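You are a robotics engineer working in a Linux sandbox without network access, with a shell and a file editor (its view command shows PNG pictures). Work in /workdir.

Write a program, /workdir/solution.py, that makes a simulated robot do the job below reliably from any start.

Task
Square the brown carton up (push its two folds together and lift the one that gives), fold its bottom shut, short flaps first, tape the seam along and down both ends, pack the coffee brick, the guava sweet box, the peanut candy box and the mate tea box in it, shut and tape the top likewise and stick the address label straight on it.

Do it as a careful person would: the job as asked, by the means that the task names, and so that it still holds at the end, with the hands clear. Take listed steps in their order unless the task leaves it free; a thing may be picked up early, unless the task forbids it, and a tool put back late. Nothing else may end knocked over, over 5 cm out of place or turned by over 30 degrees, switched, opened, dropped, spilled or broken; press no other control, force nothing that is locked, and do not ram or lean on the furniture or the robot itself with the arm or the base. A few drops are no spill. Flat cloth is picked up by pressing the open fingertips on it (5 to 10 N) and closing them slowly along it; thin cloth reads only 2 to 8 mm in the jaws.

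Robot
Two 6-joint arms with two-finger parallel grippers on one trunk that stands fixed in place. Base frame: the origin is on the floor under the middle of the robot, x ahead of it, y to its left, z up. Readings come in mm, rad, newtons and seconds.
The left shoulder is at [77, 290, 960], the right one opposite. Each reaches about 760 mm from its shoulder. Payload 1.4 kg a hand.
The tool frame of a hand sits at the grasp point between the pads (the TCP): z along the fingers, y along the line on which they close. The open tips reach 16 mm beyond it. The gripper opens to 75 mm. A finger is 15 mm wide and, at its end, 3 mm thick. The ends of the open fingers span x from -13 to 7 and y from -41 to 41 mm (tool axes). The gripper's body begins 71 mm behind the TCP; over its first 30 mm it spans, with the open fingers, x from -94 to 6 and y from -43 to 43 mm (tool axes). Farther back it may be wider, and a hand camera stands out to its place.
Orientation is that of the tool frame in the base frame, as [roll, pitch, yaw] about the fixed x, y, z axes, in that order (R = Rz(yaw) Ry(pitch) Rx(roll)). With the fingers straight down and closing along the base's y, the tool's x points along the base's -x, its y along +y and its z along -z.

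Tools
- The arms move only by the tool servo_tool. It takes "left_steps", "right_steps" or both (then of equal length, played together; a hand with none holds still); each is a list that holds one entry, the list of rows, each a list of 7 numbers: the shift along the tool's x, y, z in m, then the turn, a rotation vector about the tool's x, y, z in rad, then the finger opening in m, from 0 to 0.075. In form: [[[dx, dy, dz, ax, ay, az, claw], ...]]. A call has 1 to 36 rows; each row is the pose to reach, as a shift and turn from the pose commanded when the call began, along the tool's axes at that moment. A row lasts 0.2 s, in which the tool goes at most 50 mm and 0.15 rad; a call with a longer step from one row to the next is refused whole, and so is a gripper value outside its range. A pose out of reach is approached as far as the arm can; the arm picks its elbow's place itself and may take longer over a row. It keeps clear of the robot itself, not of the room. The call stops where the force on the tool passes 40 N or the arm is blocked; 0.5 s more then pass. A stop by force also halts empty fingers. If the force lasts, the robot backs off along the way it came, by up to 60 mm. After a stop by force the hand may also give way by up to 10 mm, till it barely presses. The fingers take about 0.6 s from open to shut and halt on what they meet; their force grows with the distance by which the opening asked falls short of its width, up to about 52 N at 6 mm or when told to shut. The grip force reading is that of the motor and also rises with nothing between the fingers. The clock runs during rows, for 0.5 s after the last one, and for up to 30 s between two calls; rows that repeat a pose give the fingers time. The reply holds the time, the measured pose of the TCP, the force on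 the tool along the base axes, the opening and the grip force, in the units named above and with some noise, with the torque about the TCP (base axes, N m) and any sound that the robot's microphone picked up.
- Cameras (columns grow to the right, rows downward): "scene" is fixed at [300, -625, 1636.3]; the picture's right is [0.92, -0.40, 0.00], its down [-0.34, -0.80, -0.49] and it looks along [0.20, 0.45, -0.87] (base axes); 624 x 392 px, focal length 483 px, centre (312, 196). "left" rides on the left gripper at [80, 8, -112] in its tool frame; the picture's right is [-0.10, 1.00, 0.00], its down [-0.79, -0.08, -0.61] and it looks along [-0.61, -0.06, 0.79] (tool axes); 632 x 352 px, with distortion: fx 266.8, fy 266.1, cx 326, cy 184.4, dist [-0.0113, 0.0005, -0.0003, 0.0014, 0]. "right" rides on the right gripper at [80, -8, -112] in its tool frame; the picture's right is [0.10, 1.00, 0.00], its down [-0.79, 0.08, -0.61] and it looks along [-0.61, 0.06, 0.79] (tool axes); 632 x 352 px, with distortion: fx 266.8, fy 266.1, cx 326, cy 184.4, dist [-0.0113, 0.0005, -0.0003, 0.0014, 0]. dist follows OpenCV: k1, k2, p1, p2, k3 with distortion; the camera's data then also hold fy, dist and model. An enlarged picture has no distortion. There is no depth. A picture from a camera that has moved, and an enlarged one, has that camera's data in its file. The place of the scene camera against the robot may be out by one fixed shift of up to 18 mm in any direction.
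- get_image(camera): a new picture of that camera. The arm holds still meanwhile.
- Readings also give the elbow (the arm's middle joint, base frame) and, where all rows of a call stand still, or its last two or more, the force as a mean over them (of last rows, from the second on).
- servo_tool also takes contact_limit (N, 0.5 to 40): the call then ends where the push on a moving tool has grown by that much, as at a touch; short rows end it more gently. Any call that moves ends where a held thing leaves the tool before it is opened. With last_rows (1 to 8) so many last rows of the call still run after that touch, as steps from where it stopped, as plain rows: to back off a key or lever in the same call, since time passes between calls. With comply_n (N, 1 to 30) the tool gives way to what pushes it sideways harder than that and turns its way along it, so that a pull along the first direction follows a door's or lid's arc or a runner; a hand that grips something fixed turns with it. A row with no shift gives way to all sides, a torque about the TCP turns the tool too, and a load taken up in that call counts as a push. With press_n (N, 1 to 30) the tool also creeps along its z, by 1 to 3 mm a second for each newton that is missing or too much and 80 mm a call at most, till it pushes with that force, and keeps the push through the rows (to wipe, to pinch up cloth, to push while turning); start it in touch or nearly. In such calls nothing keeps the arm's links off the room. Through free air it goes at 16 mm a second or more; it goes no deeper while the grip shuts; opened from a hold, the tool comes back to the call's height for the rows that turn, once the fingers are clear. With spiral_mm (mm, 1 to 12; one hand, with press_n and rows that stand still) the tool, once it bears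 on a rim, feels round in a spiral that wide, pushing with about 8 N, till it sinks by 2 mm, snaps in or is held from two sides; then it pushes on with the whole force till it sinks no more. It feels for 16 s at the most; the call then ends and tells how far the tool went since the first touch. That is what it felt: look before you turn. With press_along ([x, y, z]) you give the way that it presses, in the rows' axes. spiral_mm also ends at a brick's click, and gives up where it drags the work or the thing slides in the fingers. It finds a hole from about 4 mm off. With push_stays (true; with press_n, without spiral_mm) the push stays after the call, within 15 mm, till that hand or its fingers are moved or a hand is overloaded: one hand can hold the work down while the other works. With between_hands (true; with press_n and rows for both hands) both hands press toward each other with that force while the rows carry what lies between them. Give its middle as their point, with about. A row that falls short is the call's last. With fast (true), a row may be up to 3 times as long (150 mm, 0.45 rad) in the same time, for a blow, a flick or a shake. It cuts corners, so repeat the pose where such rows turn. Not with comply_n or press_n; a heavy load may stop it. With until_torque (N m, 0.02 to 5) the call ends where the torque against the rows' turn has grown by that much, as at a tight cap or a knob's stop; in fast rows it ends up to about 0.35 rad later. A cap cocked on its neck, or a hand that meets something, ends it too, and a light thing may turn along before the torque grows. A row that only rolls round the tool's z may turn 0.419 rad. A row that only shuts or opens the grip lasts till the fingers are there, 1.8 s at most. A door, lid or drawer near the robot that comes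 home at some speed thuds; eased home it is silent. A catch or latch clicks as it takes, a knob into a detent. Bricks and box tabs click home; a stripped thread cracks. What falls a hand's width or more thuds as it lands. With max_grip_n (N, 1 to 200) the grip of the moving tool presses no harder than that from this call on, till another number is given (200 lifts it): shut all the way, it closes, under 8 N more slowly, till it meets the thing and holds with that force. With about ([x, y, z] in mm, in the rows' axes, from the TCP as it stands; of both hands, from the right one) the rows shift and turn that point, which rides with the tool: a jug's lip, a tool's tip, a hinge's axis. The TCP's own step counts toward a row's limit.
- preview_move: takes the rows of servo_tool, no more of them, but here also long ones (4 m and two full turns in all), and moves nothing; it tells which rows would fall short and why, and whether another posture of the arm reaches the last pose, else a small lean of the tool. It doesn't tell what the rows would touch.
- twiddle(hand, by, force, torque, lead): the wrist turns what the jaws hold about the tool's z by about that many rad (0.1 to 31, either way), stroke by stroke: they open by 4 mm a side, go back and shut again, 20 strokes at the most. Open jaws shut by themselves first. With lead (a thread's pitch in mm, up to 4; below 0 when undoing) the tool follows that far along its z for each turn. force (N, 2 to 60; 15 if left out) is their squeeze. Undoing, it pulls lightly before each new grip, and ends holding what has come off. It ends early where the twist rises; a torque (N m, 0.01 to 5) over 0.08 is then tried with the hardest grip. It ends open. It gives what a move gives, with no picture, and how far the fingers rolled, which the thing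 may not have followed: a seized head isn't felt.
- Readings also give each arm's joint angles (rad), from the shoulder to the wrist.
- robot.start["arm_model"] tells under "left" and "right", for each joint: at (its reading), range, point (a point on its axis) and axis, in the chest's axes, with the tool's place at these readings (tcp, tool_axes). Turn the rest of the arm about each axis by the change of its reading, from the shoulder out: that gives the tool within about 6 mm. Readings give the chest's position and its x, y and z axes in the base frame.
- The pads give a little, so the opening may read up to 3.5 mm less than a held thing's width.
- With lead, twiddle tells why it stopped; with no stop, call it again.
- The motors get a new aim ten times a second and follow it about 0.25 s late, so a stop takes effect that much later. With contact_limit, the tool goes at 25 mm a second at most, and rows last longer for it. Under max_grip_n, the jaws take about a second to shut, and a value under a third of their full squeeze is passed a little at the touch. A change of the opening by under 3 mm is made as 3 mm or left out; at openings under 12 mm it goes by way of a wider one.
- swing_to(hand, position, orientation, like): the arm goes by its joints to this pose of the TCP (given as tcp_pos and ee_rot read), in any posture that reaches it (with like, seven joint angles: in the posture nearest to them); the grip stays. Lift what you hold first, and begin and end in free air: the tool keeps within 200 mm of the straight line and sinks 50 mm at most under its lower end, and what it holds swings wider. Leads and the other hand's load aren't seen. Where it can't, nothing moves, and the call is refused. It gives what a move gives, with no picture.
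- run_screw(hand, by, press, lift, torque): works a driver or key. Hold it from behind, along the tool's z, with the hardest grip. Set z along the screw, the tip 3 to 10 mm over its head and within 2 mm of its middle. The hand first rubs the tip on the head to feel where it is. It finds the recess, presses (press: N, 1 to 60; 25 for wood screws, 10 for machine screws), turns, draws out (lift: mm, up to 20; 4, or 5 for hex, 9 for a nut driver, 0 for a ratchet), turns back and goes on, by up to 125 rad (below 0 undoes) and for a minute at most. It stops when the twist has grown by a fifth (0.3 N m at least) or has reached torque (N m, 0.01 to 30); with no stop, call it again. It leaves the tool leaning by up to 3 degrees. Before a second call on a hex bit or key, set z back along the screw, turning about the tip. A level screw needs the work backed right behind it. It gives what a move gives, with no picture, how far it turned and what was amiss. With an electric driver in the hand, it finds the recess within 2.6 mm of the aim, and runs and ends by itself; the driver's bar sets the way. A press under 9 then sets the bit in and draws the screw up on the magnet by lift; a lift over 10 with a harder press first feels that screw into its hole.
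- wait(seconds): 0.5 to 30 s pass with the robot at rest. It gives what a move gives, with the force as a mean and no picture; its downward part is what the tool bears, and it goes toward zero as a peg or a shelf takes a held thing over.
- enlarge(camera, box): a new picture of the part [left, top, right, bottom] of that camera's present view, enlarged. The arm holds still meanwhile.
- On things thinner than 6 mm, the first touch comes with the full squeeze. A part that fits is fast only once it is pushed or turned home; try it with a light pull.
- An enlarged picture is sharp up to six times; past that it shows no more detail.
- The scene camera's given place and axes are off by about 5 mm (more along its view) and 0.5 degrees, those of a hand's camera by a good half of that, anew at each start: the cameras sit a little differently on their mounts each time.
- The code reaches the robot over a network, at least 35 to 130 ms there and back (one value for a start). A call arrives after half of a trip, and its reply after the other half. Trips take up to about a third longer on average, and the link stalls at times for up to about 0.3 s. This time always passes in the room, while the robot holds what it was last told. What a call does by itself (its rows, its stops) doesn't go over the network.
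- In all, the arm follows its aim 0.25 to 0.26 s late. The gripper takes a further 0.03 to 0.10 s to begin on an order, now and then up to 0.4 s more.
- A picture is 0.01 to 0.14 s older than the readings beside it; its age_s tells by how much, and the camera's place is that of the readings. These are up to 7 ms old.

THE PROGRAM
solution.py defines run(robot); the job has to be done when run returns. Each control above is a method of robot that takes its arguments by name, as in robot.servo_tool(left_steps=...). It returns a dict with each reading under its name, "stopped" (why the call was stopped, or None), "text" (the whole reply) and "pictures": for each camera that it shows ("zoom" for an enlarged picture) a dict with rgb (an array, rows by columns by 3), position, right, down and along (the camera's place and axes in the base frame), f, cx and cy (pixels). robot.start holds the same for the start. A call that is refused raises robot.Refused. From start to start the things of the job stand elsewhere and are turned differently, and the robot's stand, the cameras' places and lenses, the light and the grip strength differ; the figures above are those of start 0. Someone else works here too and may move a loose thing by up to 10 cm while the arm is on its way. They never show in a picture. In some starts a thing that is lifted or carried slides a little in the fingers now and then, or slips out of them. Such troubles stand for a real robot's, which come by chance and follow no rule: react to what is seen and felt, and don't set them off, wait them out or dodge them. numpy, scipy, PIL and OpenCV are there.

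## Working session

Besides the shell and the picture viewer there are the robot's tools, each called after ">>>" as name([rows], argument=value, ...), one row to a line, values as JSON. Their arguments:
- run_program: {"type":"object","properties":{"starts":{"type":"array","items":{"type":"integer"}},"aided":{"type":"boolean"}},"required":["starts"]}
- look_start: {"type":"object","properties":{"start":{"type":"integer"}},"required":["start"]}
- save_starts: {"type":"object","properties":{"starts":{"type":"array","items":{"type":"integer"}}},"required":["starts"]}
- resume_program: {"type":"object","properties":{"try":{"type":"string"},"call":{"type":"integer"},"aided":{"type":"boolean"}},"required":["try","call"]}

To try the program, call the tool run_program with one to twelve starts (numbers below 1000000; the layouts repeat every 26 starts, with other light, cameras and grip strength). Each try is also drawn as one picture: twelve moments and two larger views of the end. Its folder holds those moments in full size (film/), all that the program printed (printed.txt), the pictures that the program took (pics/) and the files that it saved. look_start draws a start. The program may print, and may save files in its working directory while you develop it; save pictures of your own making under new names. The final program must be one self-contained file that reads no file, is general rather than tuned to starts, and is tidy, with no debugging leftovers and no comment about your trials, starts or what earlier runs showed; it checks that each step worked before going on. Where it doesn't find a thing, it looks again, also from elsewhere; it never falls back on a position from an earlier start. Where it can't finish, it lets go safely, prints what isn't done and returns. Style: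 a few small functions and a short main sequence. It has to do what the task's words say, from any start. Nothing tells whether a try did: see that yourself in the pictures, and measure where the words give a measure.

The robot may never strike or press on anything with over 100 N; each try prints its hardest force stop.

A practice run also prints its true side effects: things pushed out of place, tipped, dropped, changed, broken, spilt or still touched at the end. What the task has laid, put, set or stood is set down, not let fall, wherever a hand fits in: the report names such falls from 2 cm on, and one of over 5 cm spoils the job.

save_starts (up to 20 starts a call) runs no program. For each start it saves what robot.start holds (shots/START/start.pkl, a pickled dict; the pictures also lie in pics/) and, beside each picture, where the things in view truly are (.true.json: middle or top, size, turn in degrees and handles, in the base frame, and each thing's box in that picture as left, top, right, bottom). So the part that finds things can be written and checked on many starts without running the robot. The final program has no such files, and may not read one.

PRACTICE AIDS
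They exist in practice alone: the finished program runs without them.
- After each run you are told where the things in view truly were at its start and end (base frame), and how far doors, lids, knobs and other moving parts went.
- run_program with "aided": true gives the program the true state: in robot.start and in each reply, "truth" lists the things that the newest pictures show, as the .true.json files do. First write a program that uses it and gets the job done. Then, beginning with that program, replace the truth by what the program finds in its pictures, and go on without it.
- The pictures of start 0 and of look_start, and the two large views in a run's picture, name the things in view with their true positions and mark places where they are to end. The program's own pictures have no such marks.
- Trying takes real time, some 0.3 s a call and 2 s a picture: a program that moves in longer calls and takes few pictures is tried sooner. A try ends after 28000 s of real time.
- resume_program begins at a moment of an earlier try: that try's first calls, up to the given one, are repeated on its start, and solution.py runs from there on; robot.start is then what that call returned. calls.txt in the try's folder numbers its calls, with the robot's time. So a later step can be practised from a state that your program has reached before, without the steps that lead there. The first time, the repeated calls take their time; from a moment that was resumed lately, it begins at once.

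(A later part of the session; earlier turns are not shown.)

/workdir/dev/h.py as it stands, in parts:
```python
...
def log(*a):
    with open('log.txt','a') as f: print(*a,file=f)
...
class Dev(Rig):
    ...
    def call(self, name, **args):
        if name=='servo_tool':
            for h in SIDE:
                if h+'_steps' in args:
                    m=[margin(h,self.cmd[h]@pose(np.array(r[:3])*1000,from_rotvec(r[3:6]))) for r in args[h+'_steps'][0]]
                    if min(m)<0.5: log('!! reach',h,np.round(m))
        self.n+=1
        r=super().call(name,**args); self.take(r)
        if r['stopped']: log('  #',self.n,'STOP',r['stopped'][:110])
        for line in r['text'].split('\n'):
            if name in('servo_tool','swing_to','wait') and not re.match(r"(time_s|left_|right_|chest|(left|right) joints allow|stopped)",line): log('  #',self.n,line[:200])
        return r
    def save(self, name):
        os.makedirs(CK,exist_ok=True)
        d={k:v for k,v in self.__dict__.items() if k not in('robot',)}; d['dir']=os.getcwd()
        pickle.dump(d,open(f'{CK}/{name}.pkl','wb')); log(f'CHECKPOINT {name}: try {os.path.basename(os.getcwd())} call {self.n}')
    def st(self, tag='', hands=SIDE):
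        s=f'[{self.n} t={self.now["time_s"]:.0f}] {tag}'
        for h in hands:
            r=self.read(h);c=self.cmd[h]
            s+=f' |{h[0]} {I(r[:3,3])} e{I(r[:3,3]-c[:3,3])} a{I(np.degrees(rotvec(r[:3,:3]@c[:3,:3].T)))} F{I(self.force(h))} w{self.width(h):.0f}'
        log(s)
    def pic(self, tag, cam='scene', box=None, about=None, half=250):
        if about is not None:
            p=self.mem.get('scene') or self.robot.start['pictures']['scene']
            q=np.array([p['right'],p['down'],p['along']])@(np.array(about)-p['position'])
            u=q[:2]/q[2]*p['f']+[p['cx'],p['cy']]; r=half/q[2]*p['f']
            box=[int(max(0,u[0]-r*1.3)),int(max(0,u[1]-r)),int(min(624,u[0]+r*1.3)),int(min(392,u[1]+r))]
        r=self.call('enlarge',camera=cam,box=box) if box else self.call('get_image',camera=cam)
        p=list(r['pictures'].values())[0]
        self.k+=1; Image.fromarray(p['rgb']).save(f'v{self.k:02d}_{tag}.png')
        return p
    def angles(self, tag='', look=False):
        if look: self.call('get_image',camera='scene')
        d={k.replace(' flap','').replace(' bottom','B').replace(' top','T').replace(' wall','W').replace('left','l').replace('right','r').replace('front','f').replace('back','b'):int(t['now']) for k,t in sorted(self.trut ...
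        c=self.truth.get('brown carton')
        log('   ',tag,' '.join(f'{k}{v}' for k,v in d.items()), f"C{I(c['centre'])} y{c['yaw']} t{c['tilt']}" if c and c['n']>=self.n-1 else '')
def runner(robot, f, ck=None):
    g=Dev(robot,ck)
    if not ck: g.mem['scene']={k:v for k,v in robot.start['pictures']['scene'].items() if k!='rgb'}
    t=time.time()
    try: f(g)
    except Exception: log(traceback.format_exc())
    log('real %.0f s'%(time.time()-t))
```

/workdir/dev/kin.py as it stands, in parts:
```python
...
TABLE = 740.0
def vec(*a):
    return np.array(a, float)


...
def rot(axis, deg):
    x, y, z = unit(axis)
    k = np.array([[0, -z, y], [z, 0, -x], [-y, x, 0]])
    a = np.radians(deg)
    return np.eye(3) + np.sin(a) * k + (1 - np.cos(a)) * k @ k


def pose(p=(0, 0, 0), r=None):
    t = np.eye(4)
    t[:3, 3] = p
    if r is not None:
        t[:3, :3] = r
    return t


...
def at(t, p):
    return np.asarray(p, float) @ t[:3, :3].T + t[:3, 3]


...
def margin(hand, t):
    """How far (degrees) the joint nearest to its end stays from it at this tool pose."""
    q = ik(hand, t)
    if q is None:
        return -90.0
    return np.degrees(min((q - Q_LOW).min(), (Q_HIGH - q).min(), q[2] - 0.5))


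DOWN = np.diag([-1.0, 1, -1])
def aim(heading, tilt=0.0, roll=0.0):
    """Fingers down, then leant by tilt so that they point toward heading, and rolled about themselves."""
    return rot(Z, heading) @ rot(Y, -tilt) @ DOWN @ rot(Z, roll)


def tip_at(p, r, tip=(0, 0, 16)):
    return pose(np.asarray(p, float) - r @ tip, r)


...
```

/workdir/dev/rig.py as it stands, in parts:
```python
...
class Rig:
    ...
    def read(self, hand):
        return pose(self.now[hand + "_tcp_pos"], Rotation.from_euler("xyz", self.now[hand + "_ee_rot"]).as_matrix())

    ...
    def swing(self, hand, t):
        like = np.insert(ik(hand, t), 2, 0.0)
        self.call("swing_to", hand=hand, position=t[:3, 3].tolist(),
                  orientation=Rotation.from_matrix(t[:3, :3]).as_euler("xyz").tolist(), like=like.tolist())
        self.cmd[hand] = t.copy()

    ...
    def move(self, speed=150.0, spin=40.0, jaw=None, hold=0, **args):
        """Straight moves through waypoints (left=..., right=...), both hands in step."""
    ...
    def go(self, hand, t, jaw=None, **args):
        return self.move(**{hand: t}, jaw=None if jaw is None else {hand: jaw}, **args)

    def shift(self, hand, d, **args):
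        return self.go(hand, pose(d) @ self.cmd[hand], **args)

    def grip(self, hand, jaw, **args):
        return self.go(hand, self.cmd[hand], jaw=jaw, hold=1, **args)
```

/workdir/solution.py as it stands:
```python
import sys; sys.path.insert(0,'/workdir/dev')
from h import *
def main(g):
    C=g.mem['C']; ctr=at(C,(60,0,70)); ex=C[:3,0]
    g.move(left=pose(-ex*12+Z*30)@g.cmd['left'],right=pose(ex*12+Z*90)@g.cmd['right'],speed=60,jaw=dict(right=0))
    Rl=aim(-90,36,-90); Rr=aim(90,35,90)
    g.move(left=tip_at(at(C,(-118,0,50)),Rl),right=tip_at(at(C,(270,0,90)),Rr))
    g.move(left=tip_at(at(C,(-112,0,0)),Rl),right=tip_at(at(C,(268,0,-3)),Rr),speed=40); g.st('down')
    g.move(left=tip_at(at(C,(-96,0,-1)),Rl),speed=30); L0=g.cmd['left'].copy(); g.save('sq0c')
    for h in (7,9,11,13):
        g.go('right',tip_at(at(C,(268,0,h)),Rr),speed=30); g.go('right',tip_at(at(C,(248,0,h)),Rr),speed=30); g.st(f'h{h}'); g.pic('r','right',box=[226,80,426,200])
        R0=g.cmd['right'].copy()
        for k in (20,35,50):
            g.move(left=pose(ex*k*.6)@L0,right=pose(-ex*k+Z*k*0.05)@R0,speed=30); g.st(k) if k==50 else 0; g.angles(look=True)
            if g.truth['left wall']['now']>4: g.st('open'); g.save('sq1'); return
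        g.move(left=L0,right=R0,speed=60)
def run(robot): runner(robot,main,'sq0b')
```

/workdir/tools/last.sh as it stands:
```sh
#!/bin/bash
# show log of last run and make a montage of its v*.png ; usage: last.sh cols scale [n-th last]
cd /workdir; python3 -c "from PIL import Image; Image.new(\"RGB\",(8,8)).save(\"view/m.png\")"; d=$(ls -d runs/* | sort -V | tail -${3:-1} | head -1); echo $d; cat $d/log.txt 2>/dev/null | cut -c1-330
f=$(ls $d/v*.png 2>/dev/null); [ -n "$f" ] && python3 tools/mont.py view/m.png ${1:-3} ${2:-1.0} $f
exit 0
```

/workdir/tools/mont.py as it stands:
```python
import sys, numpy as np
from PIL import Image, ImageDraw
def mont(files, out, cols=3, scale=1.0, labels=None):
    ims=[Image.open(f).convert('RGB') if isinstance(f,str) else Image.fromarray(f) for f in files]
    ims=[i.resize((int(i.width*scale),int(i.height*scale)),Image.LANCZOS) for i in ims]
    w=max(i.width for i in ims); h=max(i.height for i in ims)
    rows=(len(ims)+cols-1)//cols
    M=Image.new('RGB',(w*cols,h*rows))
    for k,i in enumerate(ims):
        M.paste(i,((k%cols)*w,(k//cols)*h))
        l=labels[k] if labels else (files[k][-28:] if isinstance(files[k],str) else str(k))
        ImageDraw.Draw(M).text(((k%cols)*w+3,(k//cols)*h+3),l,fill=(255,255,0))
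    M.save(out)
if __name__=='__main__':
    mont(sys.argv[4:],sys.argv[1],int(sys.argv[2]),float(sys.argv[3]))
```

View /workdir/runs/018_start17/pics/000_scene.png

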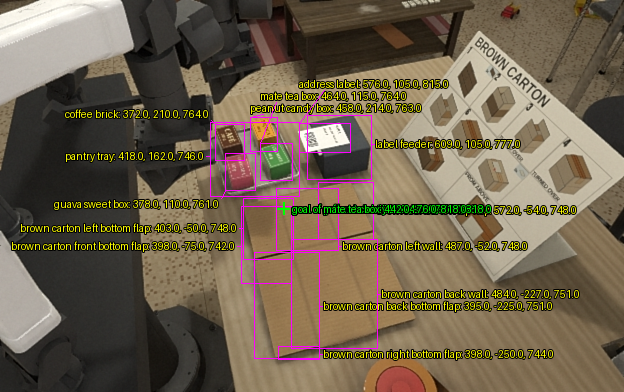

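```bash
cd /workdir && cat runs/008_start17/log.txt | cut -c1-250 | head -30; cat runs/015_start3/solution.py
```

```text
[3 t=4] above | l [483.9  54.5 781.7] e[-5.3  3.5  2.8] a[1.1 1.2 0.3] F[-3.3  0.7  3.7] w49.8 | r [ 478.3 -356.4  781.7] e[-3.8 -1.4  2.8] a[-0.3  1.   0.2] F[-0.6  0.3  0.5] w50.2
  # 5 STOP stopped in row 4 (left hand): the force on the tool changed by as much as was asked; the commanded pose now lies on the row's line, as far along as th
[5 t=6] touch | l [480.9  54.5 775.9] e[-8.3  3.5  0. ] a[1.1 1.9 0.5] F[-0.4 -1.1  0. ] w49.8 | r [ 481.8 -357.5  781.3] e[-0.3 -2.5  2.4] a[-0.5  0.2  0.2] F[ 0.  -0.5 -0.1] w50.2
  # 6 STOP stopped in row 6 (right hand): the force on the tool changed by as much as was asked; the commanded pose now lies on the row's line, as far along as t
[6 t=8] touch | l [480.5  54.4 775.6] e[-8.7  3.4 -0.3] a[1.1 2.  0.5] F[ 0.2 -0.4  0.1] w50.2 | r [ 481.9 -355.8  769.1] e[-0.2 -0.8  0. ] a[-0.   0.1  0.3] F[ 0.1 -0.4 -1.4] w50.2
CHECKPOINT sq0: try 008_start17 call 7
[8 t=10] in | l [480.4  37.2 777.9] e[-8.5  4.2  1. ] a[0.8 2.  0.3] F[-3.4  2.4  1.3] w49.8 | r [ 480.3 -337.1  770.2] e[-2.2 -2.1  0.1] a[-0.2  0.5  0.5] F[ 3.5 -1.  -1.1] w50.2
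   angles {'left B': 0, 'front B': 0, 'left wall': 2, 'back B': 0, 'right B': 0, 'left T': 0, 'back wall': 178} carton [[487.0, -77.0, 742.0], -91.0, 0, 9]
[10 t=11] 10 | l [480.   36.8 778. ] e[-8.9  3.8  1.1] a[0.8 2.  0.3] F[-0.6  0.6  1.2] w50.2 | r [ 482.9 -330.1  793.4] e[ 0.3 -2.4 -1. ] a[-0.4 -0.1  0.4] F[ 0.9 -0.2 -1.8] w50.2
   angles {'left B': 0, 'front B': 0, 'left wall': 2, 'back B': 0, 'right B': 0, 'left T': 0, 'back wall': 178} carton [[487.0, -77.0, 742.0], -91.0, 0, 11]
[12 t=13] 20 | l [480.   36.8 778. ] e[-8.9  3.8  1.1] a[0.8 2.  0.3] F[-1.1  0.9  0.5] w50.2 | r [ 482.5 -323.8  815.9] e[-0.2 -2.9 -2.1] a[-0.5 -0.   0.4] F[ 0.2  0.  -1.1] w50.2
   angles {'left B': 0, 'front B': 0, 'left wall': 2, 'back B': 0, 'right B': 0, 'left T': 0, 'back wall': 178, 'right wall': 2} carton [[487.0, -77.0, 742.0], -91.0, 0, 13]
[14 t=14] 30 | l [480.   36.8 778. ] e[-8.9  3.8  1.1] a[0.8 2.  0.3] F[-0.5  0.4 -0.1] w50.2 | r [ 483.3 -312.4  838.3] e[ 0.4 -2.5 -1.8] a[-0.6 -0.   0.5] F[-0.7  0.7 -0.1] w50.2
   angles {'left B': 0, 'front B': 0, 'left wall': 2, 'right B': 0, 'left T': 0, 'back wall': 178, 'right wall': 2, 'right T': 0} carton [[487.0, -77.0, 742.0], -91.0, 0, 15]
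[16 t=16] 40 | l [480.   36.8 778. ] e[-8.9  3.8  1.1] a[0.8 2.  0.3] F[-1.2  0.9  1.9] w50.2 | r [ 483.8 -297.4  858.6] e[ 0.6 -2.5 -1.5] a[-0.7 -0.   0.5] F[ 0.2 -0.5 -1.2] w50.2
   angles {'left B': 0, 'front B': 0, 'left wall': 2, 'right B': 0, 'left T': 0, 'back wall': 178, 'right wall': 2} carton [[487.0, -77.0, 742.0], -91.0, 0, 17]
[18 t=18] 50 | l [480.   36.8 778. ] e[-8.9  3.8  1.1] a[0.8 2.  0.3] F[-0.4  0.1  0.7] w50.2 | r [ 484.2 -278.6  875.5] e[ 0.7 -2.2 -1.8] a[-0.8 -0.   0.6] F[ 0.1  0.5 -1.6] w50.2
   angles {'left B': 0, 'front B': 0, 'left wall': 2, 'right B': 0, 'left T': 0, 'back wall': 178, 'right wall': 2} carton [[487.0, -77.0, 742.0], -91.0, 0, 19]
[20 t=20] 60 | l [480.   36.8 778. ] e[-8.9  3.8  1.1] a[0.8 2.  0.3] F[-0.6 -0.1  0.7] w50.2 | r [ 483.8 -258.1  889. ] e[-0.1 -3.1 -2.3] a[-0.8  0.1  0.5] F[ 1.1  0.1 -2.1] w50.2
   angles {'left B': 0, 'front B': 0, 'left wall': 2, 'left T': 0, 'back wall': 178, 'front T': 0, 'right wall': 2} carton [[487.0, -77.0, 742.0], -91.0, 0, 21]
[22 t=21] 70 | l [480.   36.8 778. ] e[-8.9  3.8  1.1] a[0.8 2.  0.3] F[0.1 0.6 0.7] w50.2 | r [ 484.8 -234.1  899.2] e[ 0.5 -2.8 -2.5] a[-0.7  0.1  0.6] F[ 0.1  0.4 -0.9] w50.2
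   angles {'left B': 0, 'front B': 0, 'left wall': 2, 'left T': 0, 'back wall': 178, 'front T': 0, 'right wall': 2} carton [[487.0, -77.0, 742.0], -91.0, 0, 23]
[24 t=23] 80 | l [480.   36.8 778. ] e[-8.9  3.8  1.1] a[0.8 2.  0.3] F[-0.1  1.2  0.4] w50.2 | r [ 482.3 -208.1  905.3] e[-2.4 -2.1 -2.7] a[-0.6  0.8  0.6] F[-0.2 -0.8 -0.7] w50.2
   angles {'left B': 0, 'front B': 0, 'left wall': 2, 'left T': 0, 'back wall': 178, 'front T': 0, 'right wall': 2} carton [[487.0, -77.0, 742.0], -91.0, 0, 25]
[26 t=24] 90 | l [480.   36.8 778. ] e[-8.9  3.8  1.1] a[0.8 2.  0.3] F[-0.7  1.2  0.6] w50.2 | r [ 482.8 -181.   909.5] e[-2.4 -1.  -0.6] a[-0.3  0.5  0.6] F[ 0.4  1.  -0.6] w50.2
   angles {'left B': 0, 'front B': 0, 'left wall': 2, 'left T': 0, 'back wall': 178, 'front T': 0, 'right wall': 2} carton [[487.0, -77.0, 742.0], -91.0, 0, 27]
[28 t=26] 100 | l [480.   36.8 778. ] e[-8.9  3.8  1.1] a[0.8 2.  0.3] F[-0.3  0.3  0.6] w50.2 | r [ 482.2 -154.   909.4] e[-3.5 -0.1  1.4] a[-0.   0.4  0.7] F[-2.3 -1.8 -0.3] w50.2
   angles {'left B': 0, 'front B': 0, 'left wall': 2, 'left T': 0, 'back wall': 178, 'front T': 0, 'right wall': 2} carton [[487.0, -77.0, 742.0], -91.0, 0, 29]
[30 t=28] 110 | l [480.   36.8 778. ] e[-8.9  3.8  1.1] a[0.8 2.  0.3] F[-0.9  0.3  0.1] w50.2 | r [ 483.  -129.5  903.1] e[-3.1 -0.8  1.4] a[-0.1  0.5  0.7] F[-3.6 -1.5 -0.1] w50.2
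   angles {'left B': 0, 'front B': 0, 'left wall': 2, 'back B': 0, 'left T': 0, 'back wall': 178, 'front T': 0} carton [[487.0, -77.0, 742.0], -91.0, 0, 31]
import sys; sys.path.insert(0,'/workdir/dev')
from h import *
def cframe(g):
    g.call('get_image',camera='scene'); c=g.truth['brown carton']; return pose((*c['centre'][:2],TABLE),rot(Z,c['yaw']))
def main(g):
    C=cframe(g)
    g.swing('left',tip_at((330,250,900),DOWN))
    R=aim(0); p=at(C,(75,0,0))
    g.swing('right',tip_at(p+Z*80,R)); g.go('right',tip_at(p+Z*20,R)); g.go('right',tip_at(p+Z*3,R),speed=30); g.st('press',['right'])
    g.go('right',tip_at(p+(-80,30,3),R),speed=60); g.st('drag',['right']); g.shift('right',Z*100); g.angles(look=True)
    C=cframe(g); yaw=g.truth['brown carton']['yaw']
    Rl=leant('left',[at(C,(-125,0,100)),at(C,(-60,0,-10))],aim(yaw,20),least=5); Rr=aim(yaw,0)
    g.swing('left',tip_at(at(C,(-125,0,100)),Rl)); g.swing('right',tip_at(at(C,(275,0,130)),Rr))
    g.move(left=tip_at(at(C,(-118,0,25)),Rl),right=tip_at(at(C,(275,0,25)),Rr),jaw=dict(left=50,right=50))
    g.move(left=tip_at(at(C,(-112,0,0)),Rl),right=tip_at(at(C,(275,0,0)),Rr),speed=30,hold=1); g.st('down')
    ctr=at(C,(60,0,70)); ex=C[:3,0]; g.mem['C']=C
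    g.move(left=pose(ex*10-Z*4)@g.cmd['left'],right=pose(-ex*20)@g.cmd['right'],speed=30); g.st('in'); g.pic('l','left'); g.pic('r','right'); g.save('sq0')
    for i in range(8):
        g.move(left=pose(ex*3)@g.cmd['left'],right=pose(-ex*8+Z*(1 if i<3 else 4))@g.cmd['right'],speed=30); g.st(i); g.angles(look=True)
        if g.truth['left wall']['now']>6: break
    g.pic('r','right');g.pic('s',about=ctr); g.save('sq1')
def run(robot): runner(robot,main)
```

```bash
cd /workdir && cat >> dev/h.py <<'E'
def cframe(g):
    g.call('get_image',camera='scene'); c=g.truth['brown carton']; return pose((*c['centre'][:2],TABLE),rot(Z,c['yaw']))
def tipz(g,h): return at(g.read(h),(0,0,16))[2]
def settle(g,h,T,n=2,speed=30):
    """go so that the reading equals T"""
    g.go(h,T,speed=speed)
    for i in range(n):
        e=T[:3,3]-g.read(h)[:3,3]
        if np.abs(e).max()<0.5: break
        g.shift(h,e,speed=speed)
E
cat > solution.py <<'E'
import sys; sys.path.insert(0,'/workdir/dev')
from h import *
def main(g):
    C=cframe(g); g.mem['C']=C; ex=C[:3,0]; yaw=g.truth['brown carton']['yaw']
    g.swing('right',tip_at((400,-430,900),DOWN)); g.pic('gun','right')
    gun=g.truth.get('tape gun') or dict(centre=[480,-420,769],yaw=0); log('>>',gun)
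    G=pose(gun['centre'],rot(Z,gun['yaw'])); p=at(G,(-80,-17,0)); R=aim(gun['yaw'])
    g.go('right',pose(p+Z*60,R)); g.go('right',pose(p,R),speed=60); g.grip('right',0); g.st('grip',['right'])
    g.shift('right',Z*40,speed=60); g.st('lift',['right']); g.pic('lift',about=p); log(g.truth.get('tape gun'))
    g.shift('right',(0,-140,0),speed=100); g.shift('right',-Z*40,speed=40); g.grip('right',75); g.shift('right',Z*100); g.pic('gun','right'); log(g.truth.get('tape gun'))
    Rl=aim(yaw,35,-90); Rr=aim(yaw+180,45,90)
    g.swing('left',tip_at(at(C,(-112,-10,120)),Rl)); g.swing('right',tip_at(at(C,(268,0,100)),Rr))
    g.move(left=tip_at(at(C,(-112,-10,20)),Rl),right=tip_at(at(C,(268,0,20)),Rr),jaw=dict(left=0,right=0),speed=80); g.st()
    for z in (4,0,-3,-6):
        g.move(left=tip_at(at(C,(-112,-10,z)),Rl),right=tip_at(at(C,(268,0,z)),Rr),speed=30); g.st(f'z{z} {tipz(g,"left"):.1f} {tipz(g,"right"):.1f}')
    g.mem['z0']=tipz(g,'right'); g.mem['Rr']=Rr
    g.pic('s',about=at(C,(75,0,50)));g.pic('r','right'); g.pic('l','left')
    g.move(left=tip_at(at(C,(-112,-10,0)),Rl),right=tip_at(at(C,(268,0,10)),Rr),speed=30)
    g.move(left=tip_at(at(C,(-96,-10,-1)),Rl),speed=30); g.save('sq0')
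def run(robot): runner(robot,main)
E
python3 tools/dry.py 17
```

```text
!! swing margin right [482.1253036357708, -356.271167668294, 851.3137084989847]
>> {'centre': [480, -420, 769], 'yaw': 0}
!! reach right [-2.  0.  2.  4.  5.  7.  8.]
dry ok, sim time 25
```

>>> run_program(starts=[17], aided=true)

```text
start 17: the program ran to its end; ended at 16 s after 15 calls; force stops 0; side effects: none; picture: runs/019_start17/film.png
truly, at the start (base frame, mm): brown carton middle [487.0, -77.0, 742.0], turned -91.0 degrees; coffee brick middle [372.0, 210.0, 764.0], turned -85.0 degrees; brown carton inside top [442.0, -76.0, 818.0], turned -91.0 degrees; guava sweet box middle [378.0, 110.0, 761.0], turned -90.0 degrees; peanut candy box middle [458.0, 214.0, 763.0], turned -88.0 degrees; mate tea box middle [464.0, 115.0, 764.0], turned -84.0 degrees; address label middle [576.0, 105.0, 815.0], turned -91.0 degrees; pantry tray middle [418.0, 162.0, 746.0], turned -87.0 degrees; brown carton left bottom flap middle [403.0, -50.0, 748.0], turned to 0.0 degrees (shut 90.0, open 0.0); brown carton front bottom flap middle [398.0, -75.0, 742.0], turned to 0.0 degrees (shut 90.0, open 0.0); label feeder middle [609.0, 105.0, 777.0], turned -91.0 degrees; brown carton left wall middle [487.0, -52.0, 748.0], turned to 2.0 degrees (shut 90.0, open 0.0); brown carton back bottom flap middle [395.0, -225.0, 751.0], turned to 0.0 degrees (shut 90.0, open 0.0); brown carton right bottom flap middle [398.0, -250.0, 744.0], turned to -0.0 degrees (shut 90.0, open 0.0); brown carton left top flap middle [572.0, -54.0, 748.0], turned to 0.0 degrees (shut 90.0, open 0.0); brown carton back wall middle [484.0, -227.0, 751.0], turned to 178.0 degrees (shut 90.0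, open 0.0)
truly, at the end (base frame, mm): brown carton middle [487.0, -77.0, 742.0], turned -91.0 degrees; coffee brick middle [372.0, 210.0, 764.0], turned -85.0 degrees; brown carton inside top [442.0, -76.0, 818.0], turned -91.0 degrees; guava sweet box middle [378.0, 110.0, 761.0], turned -90.0 degrees; peanut candy box middle [458.0, 214.0, 763.0], turned -88.0 degrees; mate tea box middle [464.0, 115.0, 764.0], turned -84.0 degrees; address label middle [576.0, 105.0, 815.0], turned -91.0 degrees; red tape gun middle [482.0, -571.0, 769.0], turned -7.0 degrees; brown carton left wall middle [487.0, -52.0, 748.0], turned to 2.0 degrees (shut 90.0, open 0.0); brown carton left bottom flap middle [403.0, -50.0, 748.0], turned to 0.0 degrees (shut 90.0, open 0.0); label feeder middle [609.0, 105.0, 777.0], turned -91.0 degrees; pantry tray middle [418.0, 162.0, 746.0], turned -87.0 degrees; brown carton left top flap middle [572.0, -54.0, 748.0], turned to 0.0 degrees (shut 90.0, open 0.0); brown carton front bottom flap middle [398.0, -75.0, 742.0], turned to 0.0 degrees (shut 90.0, open 0.0); brown carton front top flap middle [576.0, -79.0, 742.0], turned to 0.0 degrees (shut 90.0, open 0.0); brown carton back wall middle [484.0, -227.0, 751.0], turned to 178.0 degrees (shut 90.0, open 0.0)
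truly, parts that move: brown carton left bottom flap turns from 90 (shut) to 0 (open) degrees: 0 at the start, 0 to 0 on the way, 0 at the end; brown carton front bottom flap turns from 90 (shut) to 0 (open) degrees: 0 at the start, 0 to 0 on the way, 0 at the end; brown carton left wall turns from 90 (shut) to 0 (open) degrees: 2 at the start, 2 to 2 on the way, 2 at the end; brown carton back bottom flap turns from 90 (shut) to 0 (open) degrees: 0 at the start, 0 to 0 on the way, 0 at the end; brown carton right bottom flap turns from 90 (shut) to 0 (open) degrees: -0 at the start, -0 to -0 on the way, -0 at the end; brown carton left top flap turns from 90 (shut) to 0 (open) degrees: 0 at the start, 0 to 0 on the way, 0 at the end; brown carton back wall turns from 90 (shut) to 0 (open) degrees: 178 at the start, 178 to 178 on the way, 178 at the end; brown carton right wall turns from 90 (shut) to 0 (open) degrees: 2 at the start, 2 to 2 on the way, 2 at the end
```

```bash
cd /workdir && tools/last.sh 3 0.8
```

```text
runs/019_start17
>> {'centre': [480, -420, 769], 'yaw': 0}
[6 t=6] grip |r (398,-439,770) e(-2,-2,1) a(0,0,0) F(1,-1,2) w22
[7 t=8] lift |r (394,-437,804) e(-6,0,-4) a(0,1,0) F(0,0,-6) w22
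None
None
Traceback (most recent call last):
  File "/workdir/dev/h.py", line 60, in runner
    try: f(g)
         ~^^^
  File "solution.py", line 12, in main
    g.swing('left',tip_at(at(C,(-112,-10,120)),Rl)); g.swing('right',tip_at(at(C,(268,0,100)),Rr))
                                                     ~~~~~~~^^^^^^^^^^^^^^^^^^^^^^^^^^^^^^^^^^^^^^
  File "/workdir/dev/rig.py", line 34, in swing
    self.call("swing_to", hand=hand, position=t[:3, 3].tolist(),
    ~~~~~~~~~^^^^^^^^^^^^^^^^^^^^^^^^^^^^^^^^^^^^^^^^^^^^^^^^^^^
  File "/workdir/dev/h.py", line 26, in call
    r=super().call(name,**args); self.take(r)
  File "/workdir/dev/rig.py", line 15, in call
    reply = getattr(self.robot, name)(**args)
Refused: it found no way there; nothing moved

real 15 s
```

View /workdir/view/m.png

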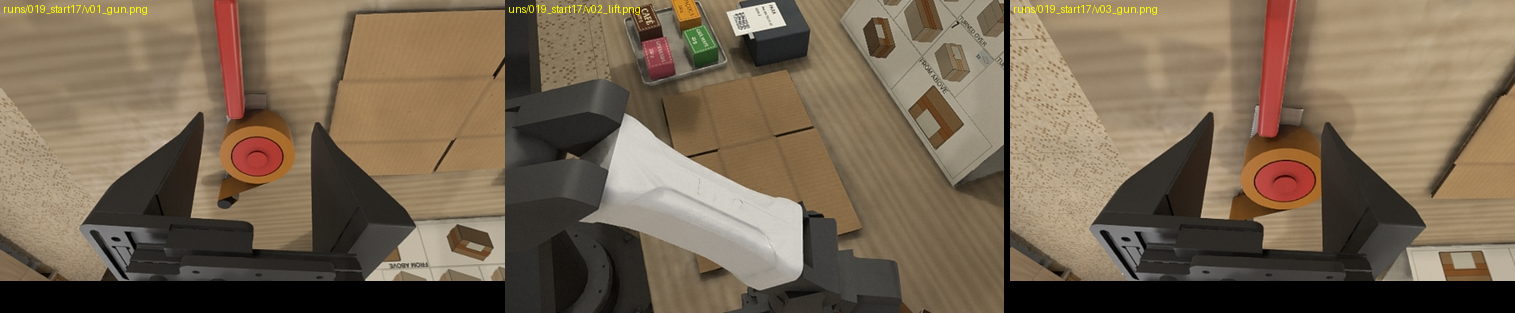

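```bash
cd /workdir && sed -i 's/Rr=aim(yaw+180,45,90)/Rr=aim(yaw+180-12,42,90-12)/; s/tip_at(at(C,(268,0,100)),Rr))/tip_at(at(C,(268,0,60)),Rr))/' solution.py && python3 - <<'E'
import sys; sys.path.insert(0,'/workdir/dev')
from kin import *
for t in (30,35,40,45):
  for x in (440,460,483):
    print(t,x,[round(margin('right',tip_at((x,-345,z),aim(89,t,90)))) for z in (740,780,840)])
E
sed -i 's/Rr=aim(yaw+180-12,42,90-12)/Rr=aim(yaw+180,42,90)/; s/(268,0,/(268,-20,/g' solution.py; python3 tools/dry.py 17
```

```text
30 440 [34, 28, 18]
30 460 [30, 24, 14]
30 483 [25, 19, 9]
35 440 [30, 25, 15]
35 460 [26, 21, 11]
35 483 [21, 16, 5]
40 440 [26, 21, 11]
40 460 [22, 17, 8]
40 483 [16, 11, 1]
45 440 [21, 16, 7]
45 460 [17, 12, 3]
45 483 [10, 6, -4]
>> {'centre': [480, -420, 769], 'yaw': 0}
dry ok, sim time 25
```

```bash
cd /workdir && python3 - <<'E'
s=open('solution.py').read()
s=s.replace("def run(robot)","""    L0=g.cmd['left'].copy(); z0=g.mem['z0']-TABLE
    for d in (4,6,8,2):
        settle(g,'right',tip_at(at(C,(266,-20,z0+d)),Rr)); g.shift('right',-ex*20,speed=30); g.st(f'd{d} {tipz(g,"right"):.1f}'); g.pic('r','right',box=[226,60,426,200])
        R0=g.cmd['right'].copy()
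        for k in (15,30,45,60):
            g.move(left=pose(ex*k*.6)@L0,right=pose(-ex*k+Z*k*0.1)@R0,speed=30); g.st(k) if k%30==0 else 0; g.angles(look=True)
            if g.truth['left wall']['now']>4: g.st('open'); g.pic('s',about=at(C,(75,0,50))); g.save('sq1'); return
        g.move(left=L0,right=R0,speed=60); g.shift('right',ex*20,speed=60)
def run(robot)""")
open('solution.py','w').write(s)
E
python3 tools/dry.py 17
```

```text
>> {'centre': [480, -420, 769], 'yaw': 0}
dry ok, sim time 65
```

>>> run_program(starts=[17], aided=true)

```text
start 17: the program ran to its end; ended at 80 s after 85 calls; force stops 5, the hardest at 48 N; side effects: wj label is still touched; picture: runs/020_start17/film.png
truly, at the start (base frame, mm): brown carton middle [487.0, -77.0, 742.0], turned -91.0 degrees; coffee brick middle [372.0, 210.0, 764.0], turned -85.0 degrees; brown carton inside top [442.0, -76.0, 818.0], turned -91.0 degrees; guava sweet box middle [378.0, 110.0, 761.0], turned -90.0 degrees; peanut candy box middle [458.0, 214.0, 763.0], turned -88.0 degrees; mate tea box middle [464.0, 115.0, 764.0], turned -84.0 degrees; address label middle [576.0, 105.0, 815.0], turned -91.0 degrees; pantry tray middle [418.0, 162.0, 746.0], turned -87.0 degrees; brown carton left bottom flap middle [403.0, -50.0, 748.0], turned to 0.0 degrees (shut 90.0, open 0.0); brown carton front bottom flap middle [398.0, -75.0, 742.0], turned to 0.0 degrees (shut 90.0, open 0.0); label feeder middle [609.0, 105.0, 777.0], turned -91.0 degrees; brown carton left wall middle [487.0, -52.0, 748.0], turned to 2.0 degrees (shut 90.0, open 0.0); brown carton back bottom flap middle [395.0, -225.0, 751.0], turned to 0.0 degrees (shut 90.0, open 0.0); brown carton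 right bottom flap middle [398.0, -250.0, 744.0], turned to -0.0 degrees (shut 90.0, open 0.0); brown carton left top flap middle [572.0, -54.0, 748.0], turned to 0.0 degrees (shut 90.0, open 0.0); brown carton back wall middle [484.0, -227.0, 751.0], turned to 178.0 degrees (shut 90.0, open 0.0)
truly, at the end (base frame, mm): brown carton middle [500.0, -47.0, 742.0], turned -94.0 degrees; coffee brick middle [373.0, 212.0, 764.0], turned -85.0 degrees; brown carton inside top [455.0, -44.0, 818.0], turned -94.0 degrees; guava sweet box middle [378.0, 112.0, 761.0], turned -90.0 degrees; peanut candy box middle [459.0, 216.0, 763.0], turned -88.0 degrees; mate tea box middle [464.0, 117.0, 764.0], turned -84.0 degrees; address label middle [576.0, 105.0, 815.0], turned -91.0 degrees; brown carton left wall middle [501.0, -22.0, 748.0], turned to 2.0 degrees (shut 90.0, open 0.0); brown carton left bottom flap middle [417.0, -16.0, 748.0], turned to 0.0 degrees (shut 90.0, open 0.0); brown carton front bottom flap middle [411.0, -40.0, 742.0], turned to 0.0 degrees (shut 90.0, open 0.0); brown carton right wall middle [486.0, -222.0, 744.0], turned to 2.0 degrees (shut 90.0, open 0.0); brown carton left top flap middle [586.0, -29.0, 748.0], turned to 0.3 degrees (shut 90.0, open 0.0); brown carton right bottom flap middle [401.0, -215.0, 744.0], turned to -0.0 degrees (shut 90.0, open 0.0); brown carton front top flap middle [588.0, -54.0, 742.0], turned to 0.1 degrees (shut 90.0, open 0.0); brown carton back wall middle [488.0, -197.0, 751.0], turned to 178.0 degrees (shut 90.0, open 0.0); brown carton right top flap middle [571.0, -228.0, 744.0], turned to -0.0 degrees (shut 90.0, open 0.0)
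truly, parts that move: brown carton left bottom flap turns from 90 (shut) to 0 (open) degrees: 0 at the start, 0 to 0 on the way, 0 at the end; brown carton front bottom flap turns from 90 (shut) to 0 (open) degrees: 0 at the start, 0 to 0 on the way, 0 at the end; brown carton left wall turns from 90 (shut) to 0 (open) degrees: 2 at the start, 2 to 2 on the way, 2 at the end; brown carton back bottom flap turns from 90 (shut) to 0 (open) degrees: 0 at the start, 0 to 0 on the way, 0 at the end; brown carton right bottom flap turns from 90 (shut) to 0 (open) degrees: -0 at the start, -0 to -0 on the way, -0 at the end; brown carton left top flap turns from 90 (shut) to 0 (open) degrees: 0 at the start, 0 to 0.3 on the way, 0.3 at the end; brown carton back wall turns from 90 (shut) to 0 (open) degrees: 178 at the start, 178 to 178 on the way, 178 at the end; brown carton right wall turns from 90 (shut) to 0 (open) degrees: 2 at the start, 2 to 2 on the way, 2 at the end
```

```bash
cd /workdir && tools/last.sh 3 0.8
```

```text
runs/020_start17
>> {'centre': [480, -420, 769], 'yaw': 0}
[6 t=6] grip |r (398,-439,770) e(-2,-2,1) a(0,0,0) F(1,-1,2) w22
[7 t=8] lift |r (394,-437,804) e(-6,0,-4) a(0,1,0) F(0,0,-6) w22
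None
None
[16 t=19]  |l (473,43,795) e(-6,-1,22) a(-2,2,0) F(-6,9,26) w0 |r (461,-356,774) e(-2,0,2) a(0,0,1) F(-2,0,0) w0
[17 t=20] z4 776.0 746.2 |l (469,43,788) e(-10,-1,31) a(-4,4,-1) F(-8,14,36) w0 |r (461,-356,758) e(-1,-1,2) a(-1,0,1) F(0,1,1) w0
  # 18 STOP stopped in row 1 (left hand): the force on the tool passed its limit at 43 N (the readings are from after the 
  # 18 stops so far: 1, the hardest at 43 N
[18 t=21] z0 788.7 742.9 |l (473,39,801) e(-6,-5,0) a(-6,3,-1) F(-4,4,13) w0 |r (461,-356,755) e(-1,-1,0) a(-1,0,1) F(2,0,0) w0
  # 19 STOP stopped in row 7 (left hand): the force on the tool passed its limit at 46 N (the readings are from after the 
  # 19 stops so far: 2, the hardest at 46 N
[19 t=23] z-3 793.7 742.1 |l (472,37,805) e(-7,-8,0) a(-10,4,-1) F(1,5,12) w0 |r (460,-356,754) e(-2,-1,0) a(0,0,1) F(0,-1,-1) w0
  # 20 STOP stopped in row 7 (left hand): the force on the tool passed its limit at 48 N (the readings are from after the 
  # 20 stops so far: 3, the hardest at 48 N
[20 t=25] z-6 797.5 741.0 |l (472,36,808) e(-7,-8,0) a(-14,5,-1) F(-1,5,12) w0 |r (460,-356,753) e(-2,-1,0) a(0,0,1) F(1,0,0) w0
  # 24 STOP stopped in row 6 (left hand): the force on the tool passed its limit at 47 N (the readings are from after the 
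  # 24 stops so far: 4, the hardest at 48 N
  # 25 STOP stopped in row 6 (left hand): the force on the tool passed its limit at 46 N (the readings are from after the 
  # 25 stops so far: 5, the hardest at 48 N
CHECKPOINT sq0: try 020_start17 call 25
  # 26 stops so far: 5, the hardest at 48 N
  # 27 stops so far: 5, the hardest at 48 N
  # 28 stops so far: 5, the hardest at 48 N
  # 29 stops so far: 5, the hardest at 48 N
[29 t=33] d4 744.3 |l (476,32,810) e(-3,-12,3) a(-16,5,0) F(-3,4,10) w0 |r (459,-334,756) e(-6,-2,-3) a(-1,1,1) F(2,-2,-1) w0
  # 31 stops so far: 5, the hardest at 48 N
     bB0 bT0 bW178 fB0 lB0 lT0 lW2 rB0 rT0 rW2 C(492,-62,742) y-94.0 t0
  # 33 stops so far: 5, the hardest at 48 N
[33 t=36] 30 |l (475,15,811) e(-4,-10,4) a(-15,5,-1) F(-3,3,4) w0 |r (459,-305,758) e(-6,-3,-4) a(-1,1,1) F(3,-2,-2) w0
     bB0 bW178 fB0 fT0 lB0 lT0 lW2 rB0 rW2 C(495,-48,742) y-95.0 t0
  # 35 stops so far: 5, the hardest at 48 N
     bB0 bW178 fB0 fT0 lB0 lT0 lW2 rB0 rW2 C(496,-47,742) y-95.0 t0
  # 37 stops so far: 5, the hardest at 48 N
[37 t=39] 60 |l (470,-4,814) e(-8,-11,7) a(-15,6,-1) F(-4,1,1) w0 |r (460,-298,756) e(-6,-26,-10) a(-7,-1,3) F(1,-17,7) w0
     bB0 bW178 fB0 fT0 lB0 lT0 lW2 rB0 rW2 C(497,-47,742) y-95.0 t0
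  # 39 stops so far: 5, the hardest at 48 N
  # 40 stops so far: 5, the hardest at 48 N
  # 41 stops so far: 5, the hardest at 48 N
  # 42 stops so far: 5, the hardest at 48 N
  # 43 stops so far: 5, the hardest at 48 N
  # 44 stops so far: 5, the hardest at 48 N
[44 t=46] d6 742.5 |l (473,21,813) e(-6,-23,6) a(-19,4,-3) F(0,-5,6) w1 |r (458,-335,754) e(-5,-1,-3) a(0,1,1) F(3,-2,-2) w0
  # 46 stops so far: 5, the hardest at 48 N
     bB0 bW178 fB0 fT0 lB0 lT0 lW2 rB0 rW2 C(498,-48,742) y-94.0 t0
  # 48 stops so far: 5, the hardest at 48 N
[48 t=49] 30 |l (474,13,812) e(-5,-13,5) a(-16,5,-1) F(-2,2,5) w0 |r (457,-306,757) e(-6,-2,-3) a(-1,1,1) F(2,-2,-2) w0
     bB0 bW178 fB0 fT0 lB0 lT0 lW2 rB0 rW2 C(498,-48,742) y-94.0 t0
  # 50 stops so far: 5, the hardest at 48 N
     bB0 bW178 fB0 fT0 lB0 lT0 lW2 rB0 rW2 C(497,-47,742) y-95.0 t0
  # 52 stops so far: 5, the hardest at 48 N
[52 t=52] 60 |l (470,-4,814) e(-9,-12,7) a(-15,6,-1) F(-3,1,2) w0 |r (457,-298,755) e(-7,-23,-9) a(-6,0,3) F(0,-16,6) w0
     bB0 bW178 fB0 fT0 lB0 lT0 lW2 rB0 rW2 C(497,-46,743) y-95.0 t1
  # 54 stops so far: 5, the hardest at 48 N
  # 55 stops so far: 5, the hardest at 48 N
  # 56 stops so far: 5, the hardest at 48 N
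  # 57 stops so far: 5, the hardest at 48 N
  # 58 stops so far: 5, the hardest at 48 N
  # 59 stops so far: 5, the hardest at 48 N
[59 t=58] d8 747.3 |l (474,21,813) e(-6,-23,6) a(-19,4,-3) F(0,-5,6) w1 |r (458,-335,759) e(-6,0,-2) a(0,1,1) F(2,-1,-1) w0
  # 61 stops so far: 5, the hardest at 48 N
     bB0 bW178 fB0 fT0 lB0 lT0 lW2 rB0 rW2 C(499,-47,742) y-95.0 t0
  # 63 stops so far: 5, the hardest at 48 N
[63 t=61] 30 |l (474,13,812) e(-5,-13,5) a(-16,5,-1) F(-2,2,5) w0 |r (458,-306,761) e(-7,-1,-3) a(-1,1,1) F(3,-1,-1) w0
     bB0 bW178 fB0 fT0 lB0 lT0 lW2 rB0 rW2 C(499,-47,742) y-95.0 t0
  # 65 stops so far: 5, the hardest at 48 N
     bB0 bW178 fB0 fT0 lB0 lT0 lW2 rB0 rW2 C(498,-46,742) y-95.0 t0
  # 67 stops so far: 5, the hardest at 48 N
[67 t=64] 60 |l (470,-4,814) e(-9,-12,7) a(-15,6,-1) F(-3,1,1) w0 |r (457,-297,760) e(-8,-23,-8) a(-6,0,3) F(0,-17,7) w0
     bB0 bW178 fB0 fT0 lB0 lT0 lW2 rB0 rW2 C(498,-46,742) y-95.0 t0
  # 69 stops so far: 5, the hardest at 48 N
  # 70 stops so far: 5, the hardest at 48 N
  # 71 stops so far: 5, the hardest at 48 N
  # 72 stops so far: 5, the hardest at 48 N
  # 73 stops so far: 5, the hardest at 48 N
  # 74 stops so far: 5, the hardest at 48 N
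[74 t=71] d2 740.5 |l (474,21,813) e(-6,-23,6) a(-19,4,-3) F(2,-5,6) w1 |r (461,-340,753) e(-5,-5,2) a(-1,0,1) F(2,-7,3) w0
  # 76 stops so far: 5, the hardest at 48 N
     bB0 bW178 fB0 fT0 lB0 lT0 lW2 rB0 rW2 C(499,-47,742) y-95.0 t0
  # 78 stops so far: 5, the hardest at 48 N
[78 t=74] 30 |l (473,13,812) e(-6,-13,5) a(-16,5,-2) F(-1,2,8) w0 |r (461,-310,752) e(-5,-5,-1) a(-1,0,1) F(3,-6,4) w0
     bB0 bW178 fB0 fT0 lB0 lT0 lW2 rB0 rW2 C(499,-47,742) y-95.0 t0
  # 80 stops so far: 5, the hardest at 48 N
     bB0 bW178 fB0 fT0 lB0 lT0 lW2 rB0 rW2 C(499,-47,742) y-95.0 t0
  # 82 stops so far: 5, the hardest at 48 N
[82 t=77] 60 |l (471,-5,814) e(-8,-13,6) a(-15,6,-1) F(-3,2,1) w0 |r (460,-298,752) e(-6,-23,-4) a(-6,0,3) F(1,-19,10) w0
     bB0 bW178 fB0 fT0 lB0 lT0 lW2 rB0 rW2 C(499,-47,742) y-95.0 t0
  # 84 stops so far: 5, the hardest at 48 N
  # 85 stops so far: 5, the hardest at 48 N
real 99 s
```

View /workdir/view/m.png

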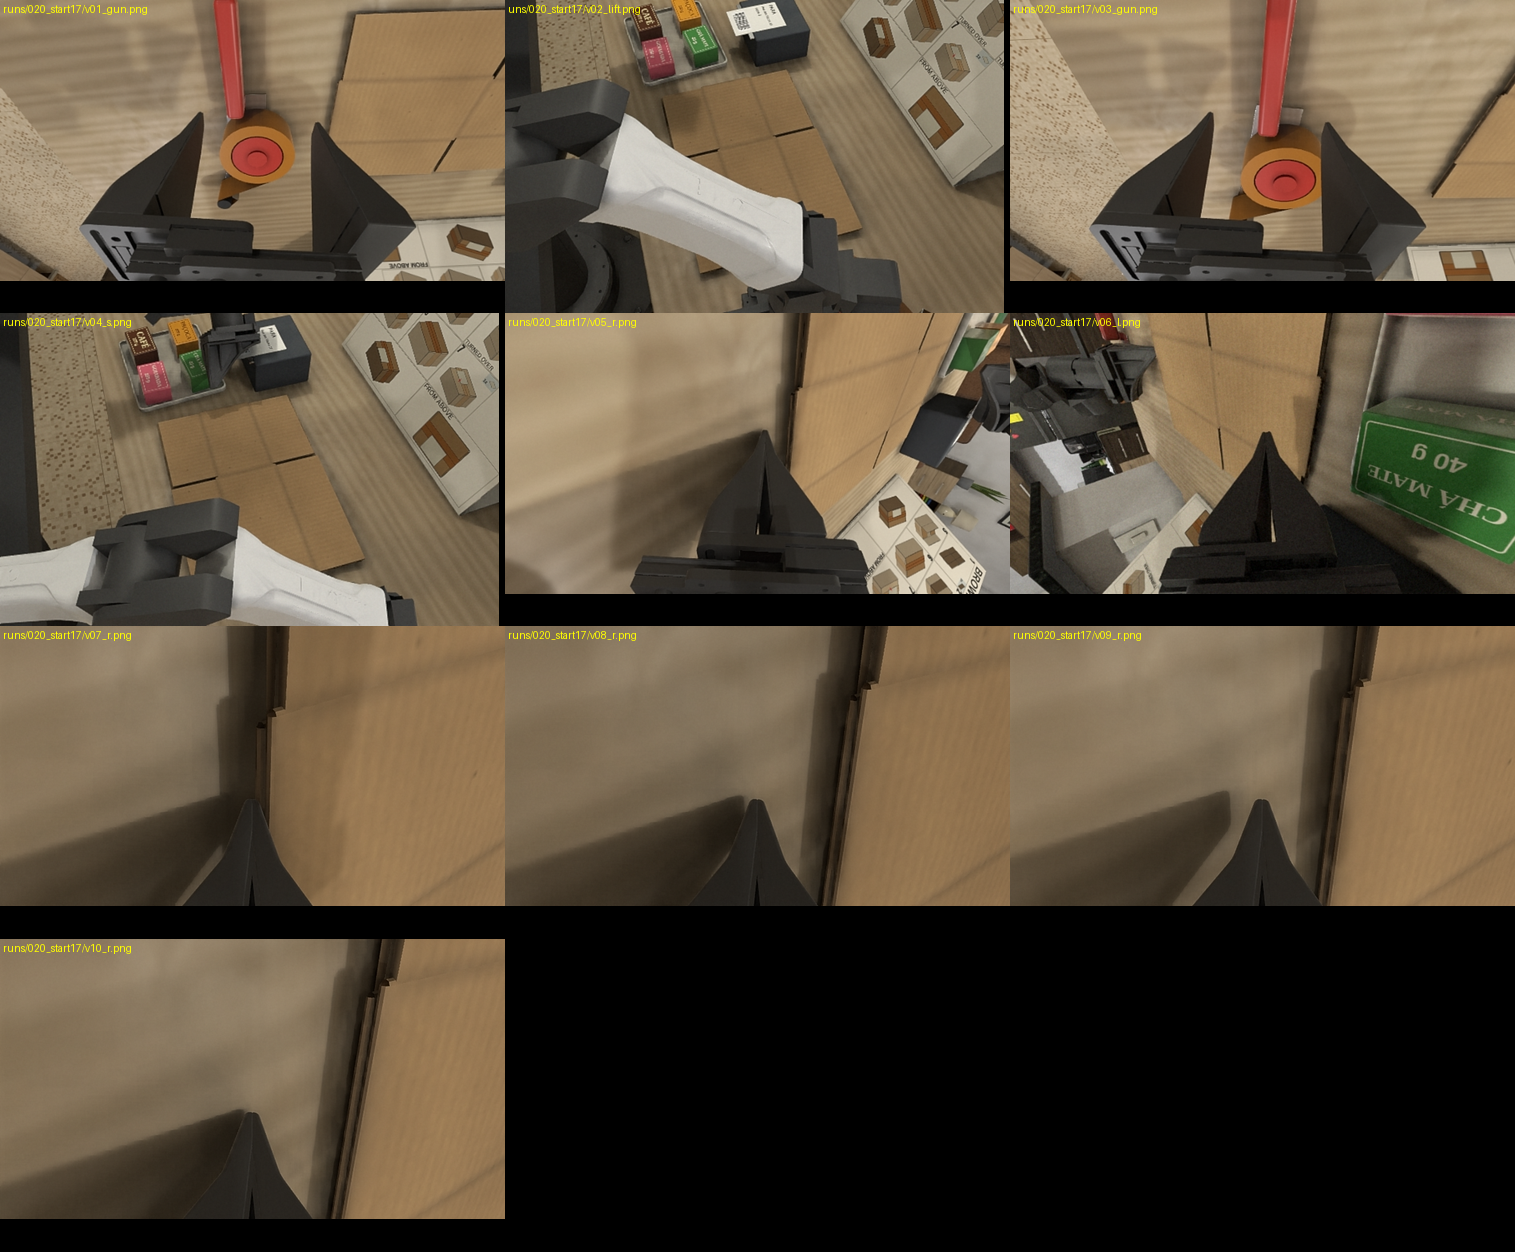

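```bash
cd /workdir && python3 - <<'E'
s=open('dev/h.py').read()
s=s.replace("(time_s|left_|","(stops so far|time_s|left_|")
s=s.replace("        if r['stopped']: log('  #',self.n,'STOP',r['stopped'][:110])","        if r['stopped']:\n            log('  #',self.n,'STOP',r['stopped'][:110])\n            if 'passed its limit' in r['stopped'] and not self.mem.get('tough'): self.st('hard stop'); self.pic('stop'); raise SystemError('hard stop')")
s=s.replace("self.k+=1; Image.fromarray(p['rgb']).save(f'v{self.k:02d}_{tag}.png')","self.k+=1; Image.fromarray(p['rgb']).save(f'v{self.k:02d}_{tag}.png'); pickle.dump(dict(p,cam=cam,now={k:v for k,v in self.now.items() if k not in('pictures','truth','arm_model')},cmd=dict(self.cmd),truth=r.get('truth'),known=dict(self.truth)),open(f'v{self.k:02d}_{tag}.pkl','wb'))")
open('dev/h.py','w').write(s)
E
cat > solution.py <<'E'
import sys; sys.path.insert(0,'/workdir/dev')
from h import *
def main(g):
    R=aim(-90,52); cam=vec(340,130,930)
    L=pose(cam-R@vec(80,8,-112),R)
    g.swing('right',pose((340,-130,900),DOWN)); g.swing('left',L)
    for yaw in (0,-90):
        R=aim(yaw); T=pose(vec(340,-110,870)+R@vec(30,0,0),R)
        for jaw in (0,75):
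            g.go('right',T,jaw=jaw,hold=4); g.st(); g.pic('h','left',box=[196,60,456,330])
def run(robot): runner(robot,main)
E
python3 tools/dry.py 17
```

```text
!! reach right [34. 34. 34. 34. 34. 34. 35. 27. 20. 12.  4. -4. -4. -4. -4. -4.]
!! reach right [-4. -4. -4. -4. -4.]
dry ok, sim time 13
```

```bash
cd /workdir && sed -i 's/(0,-90)/(0,90)/' solution.py && python3 tools/dry.py 17
```

```text
dry ok, sim time 13
```

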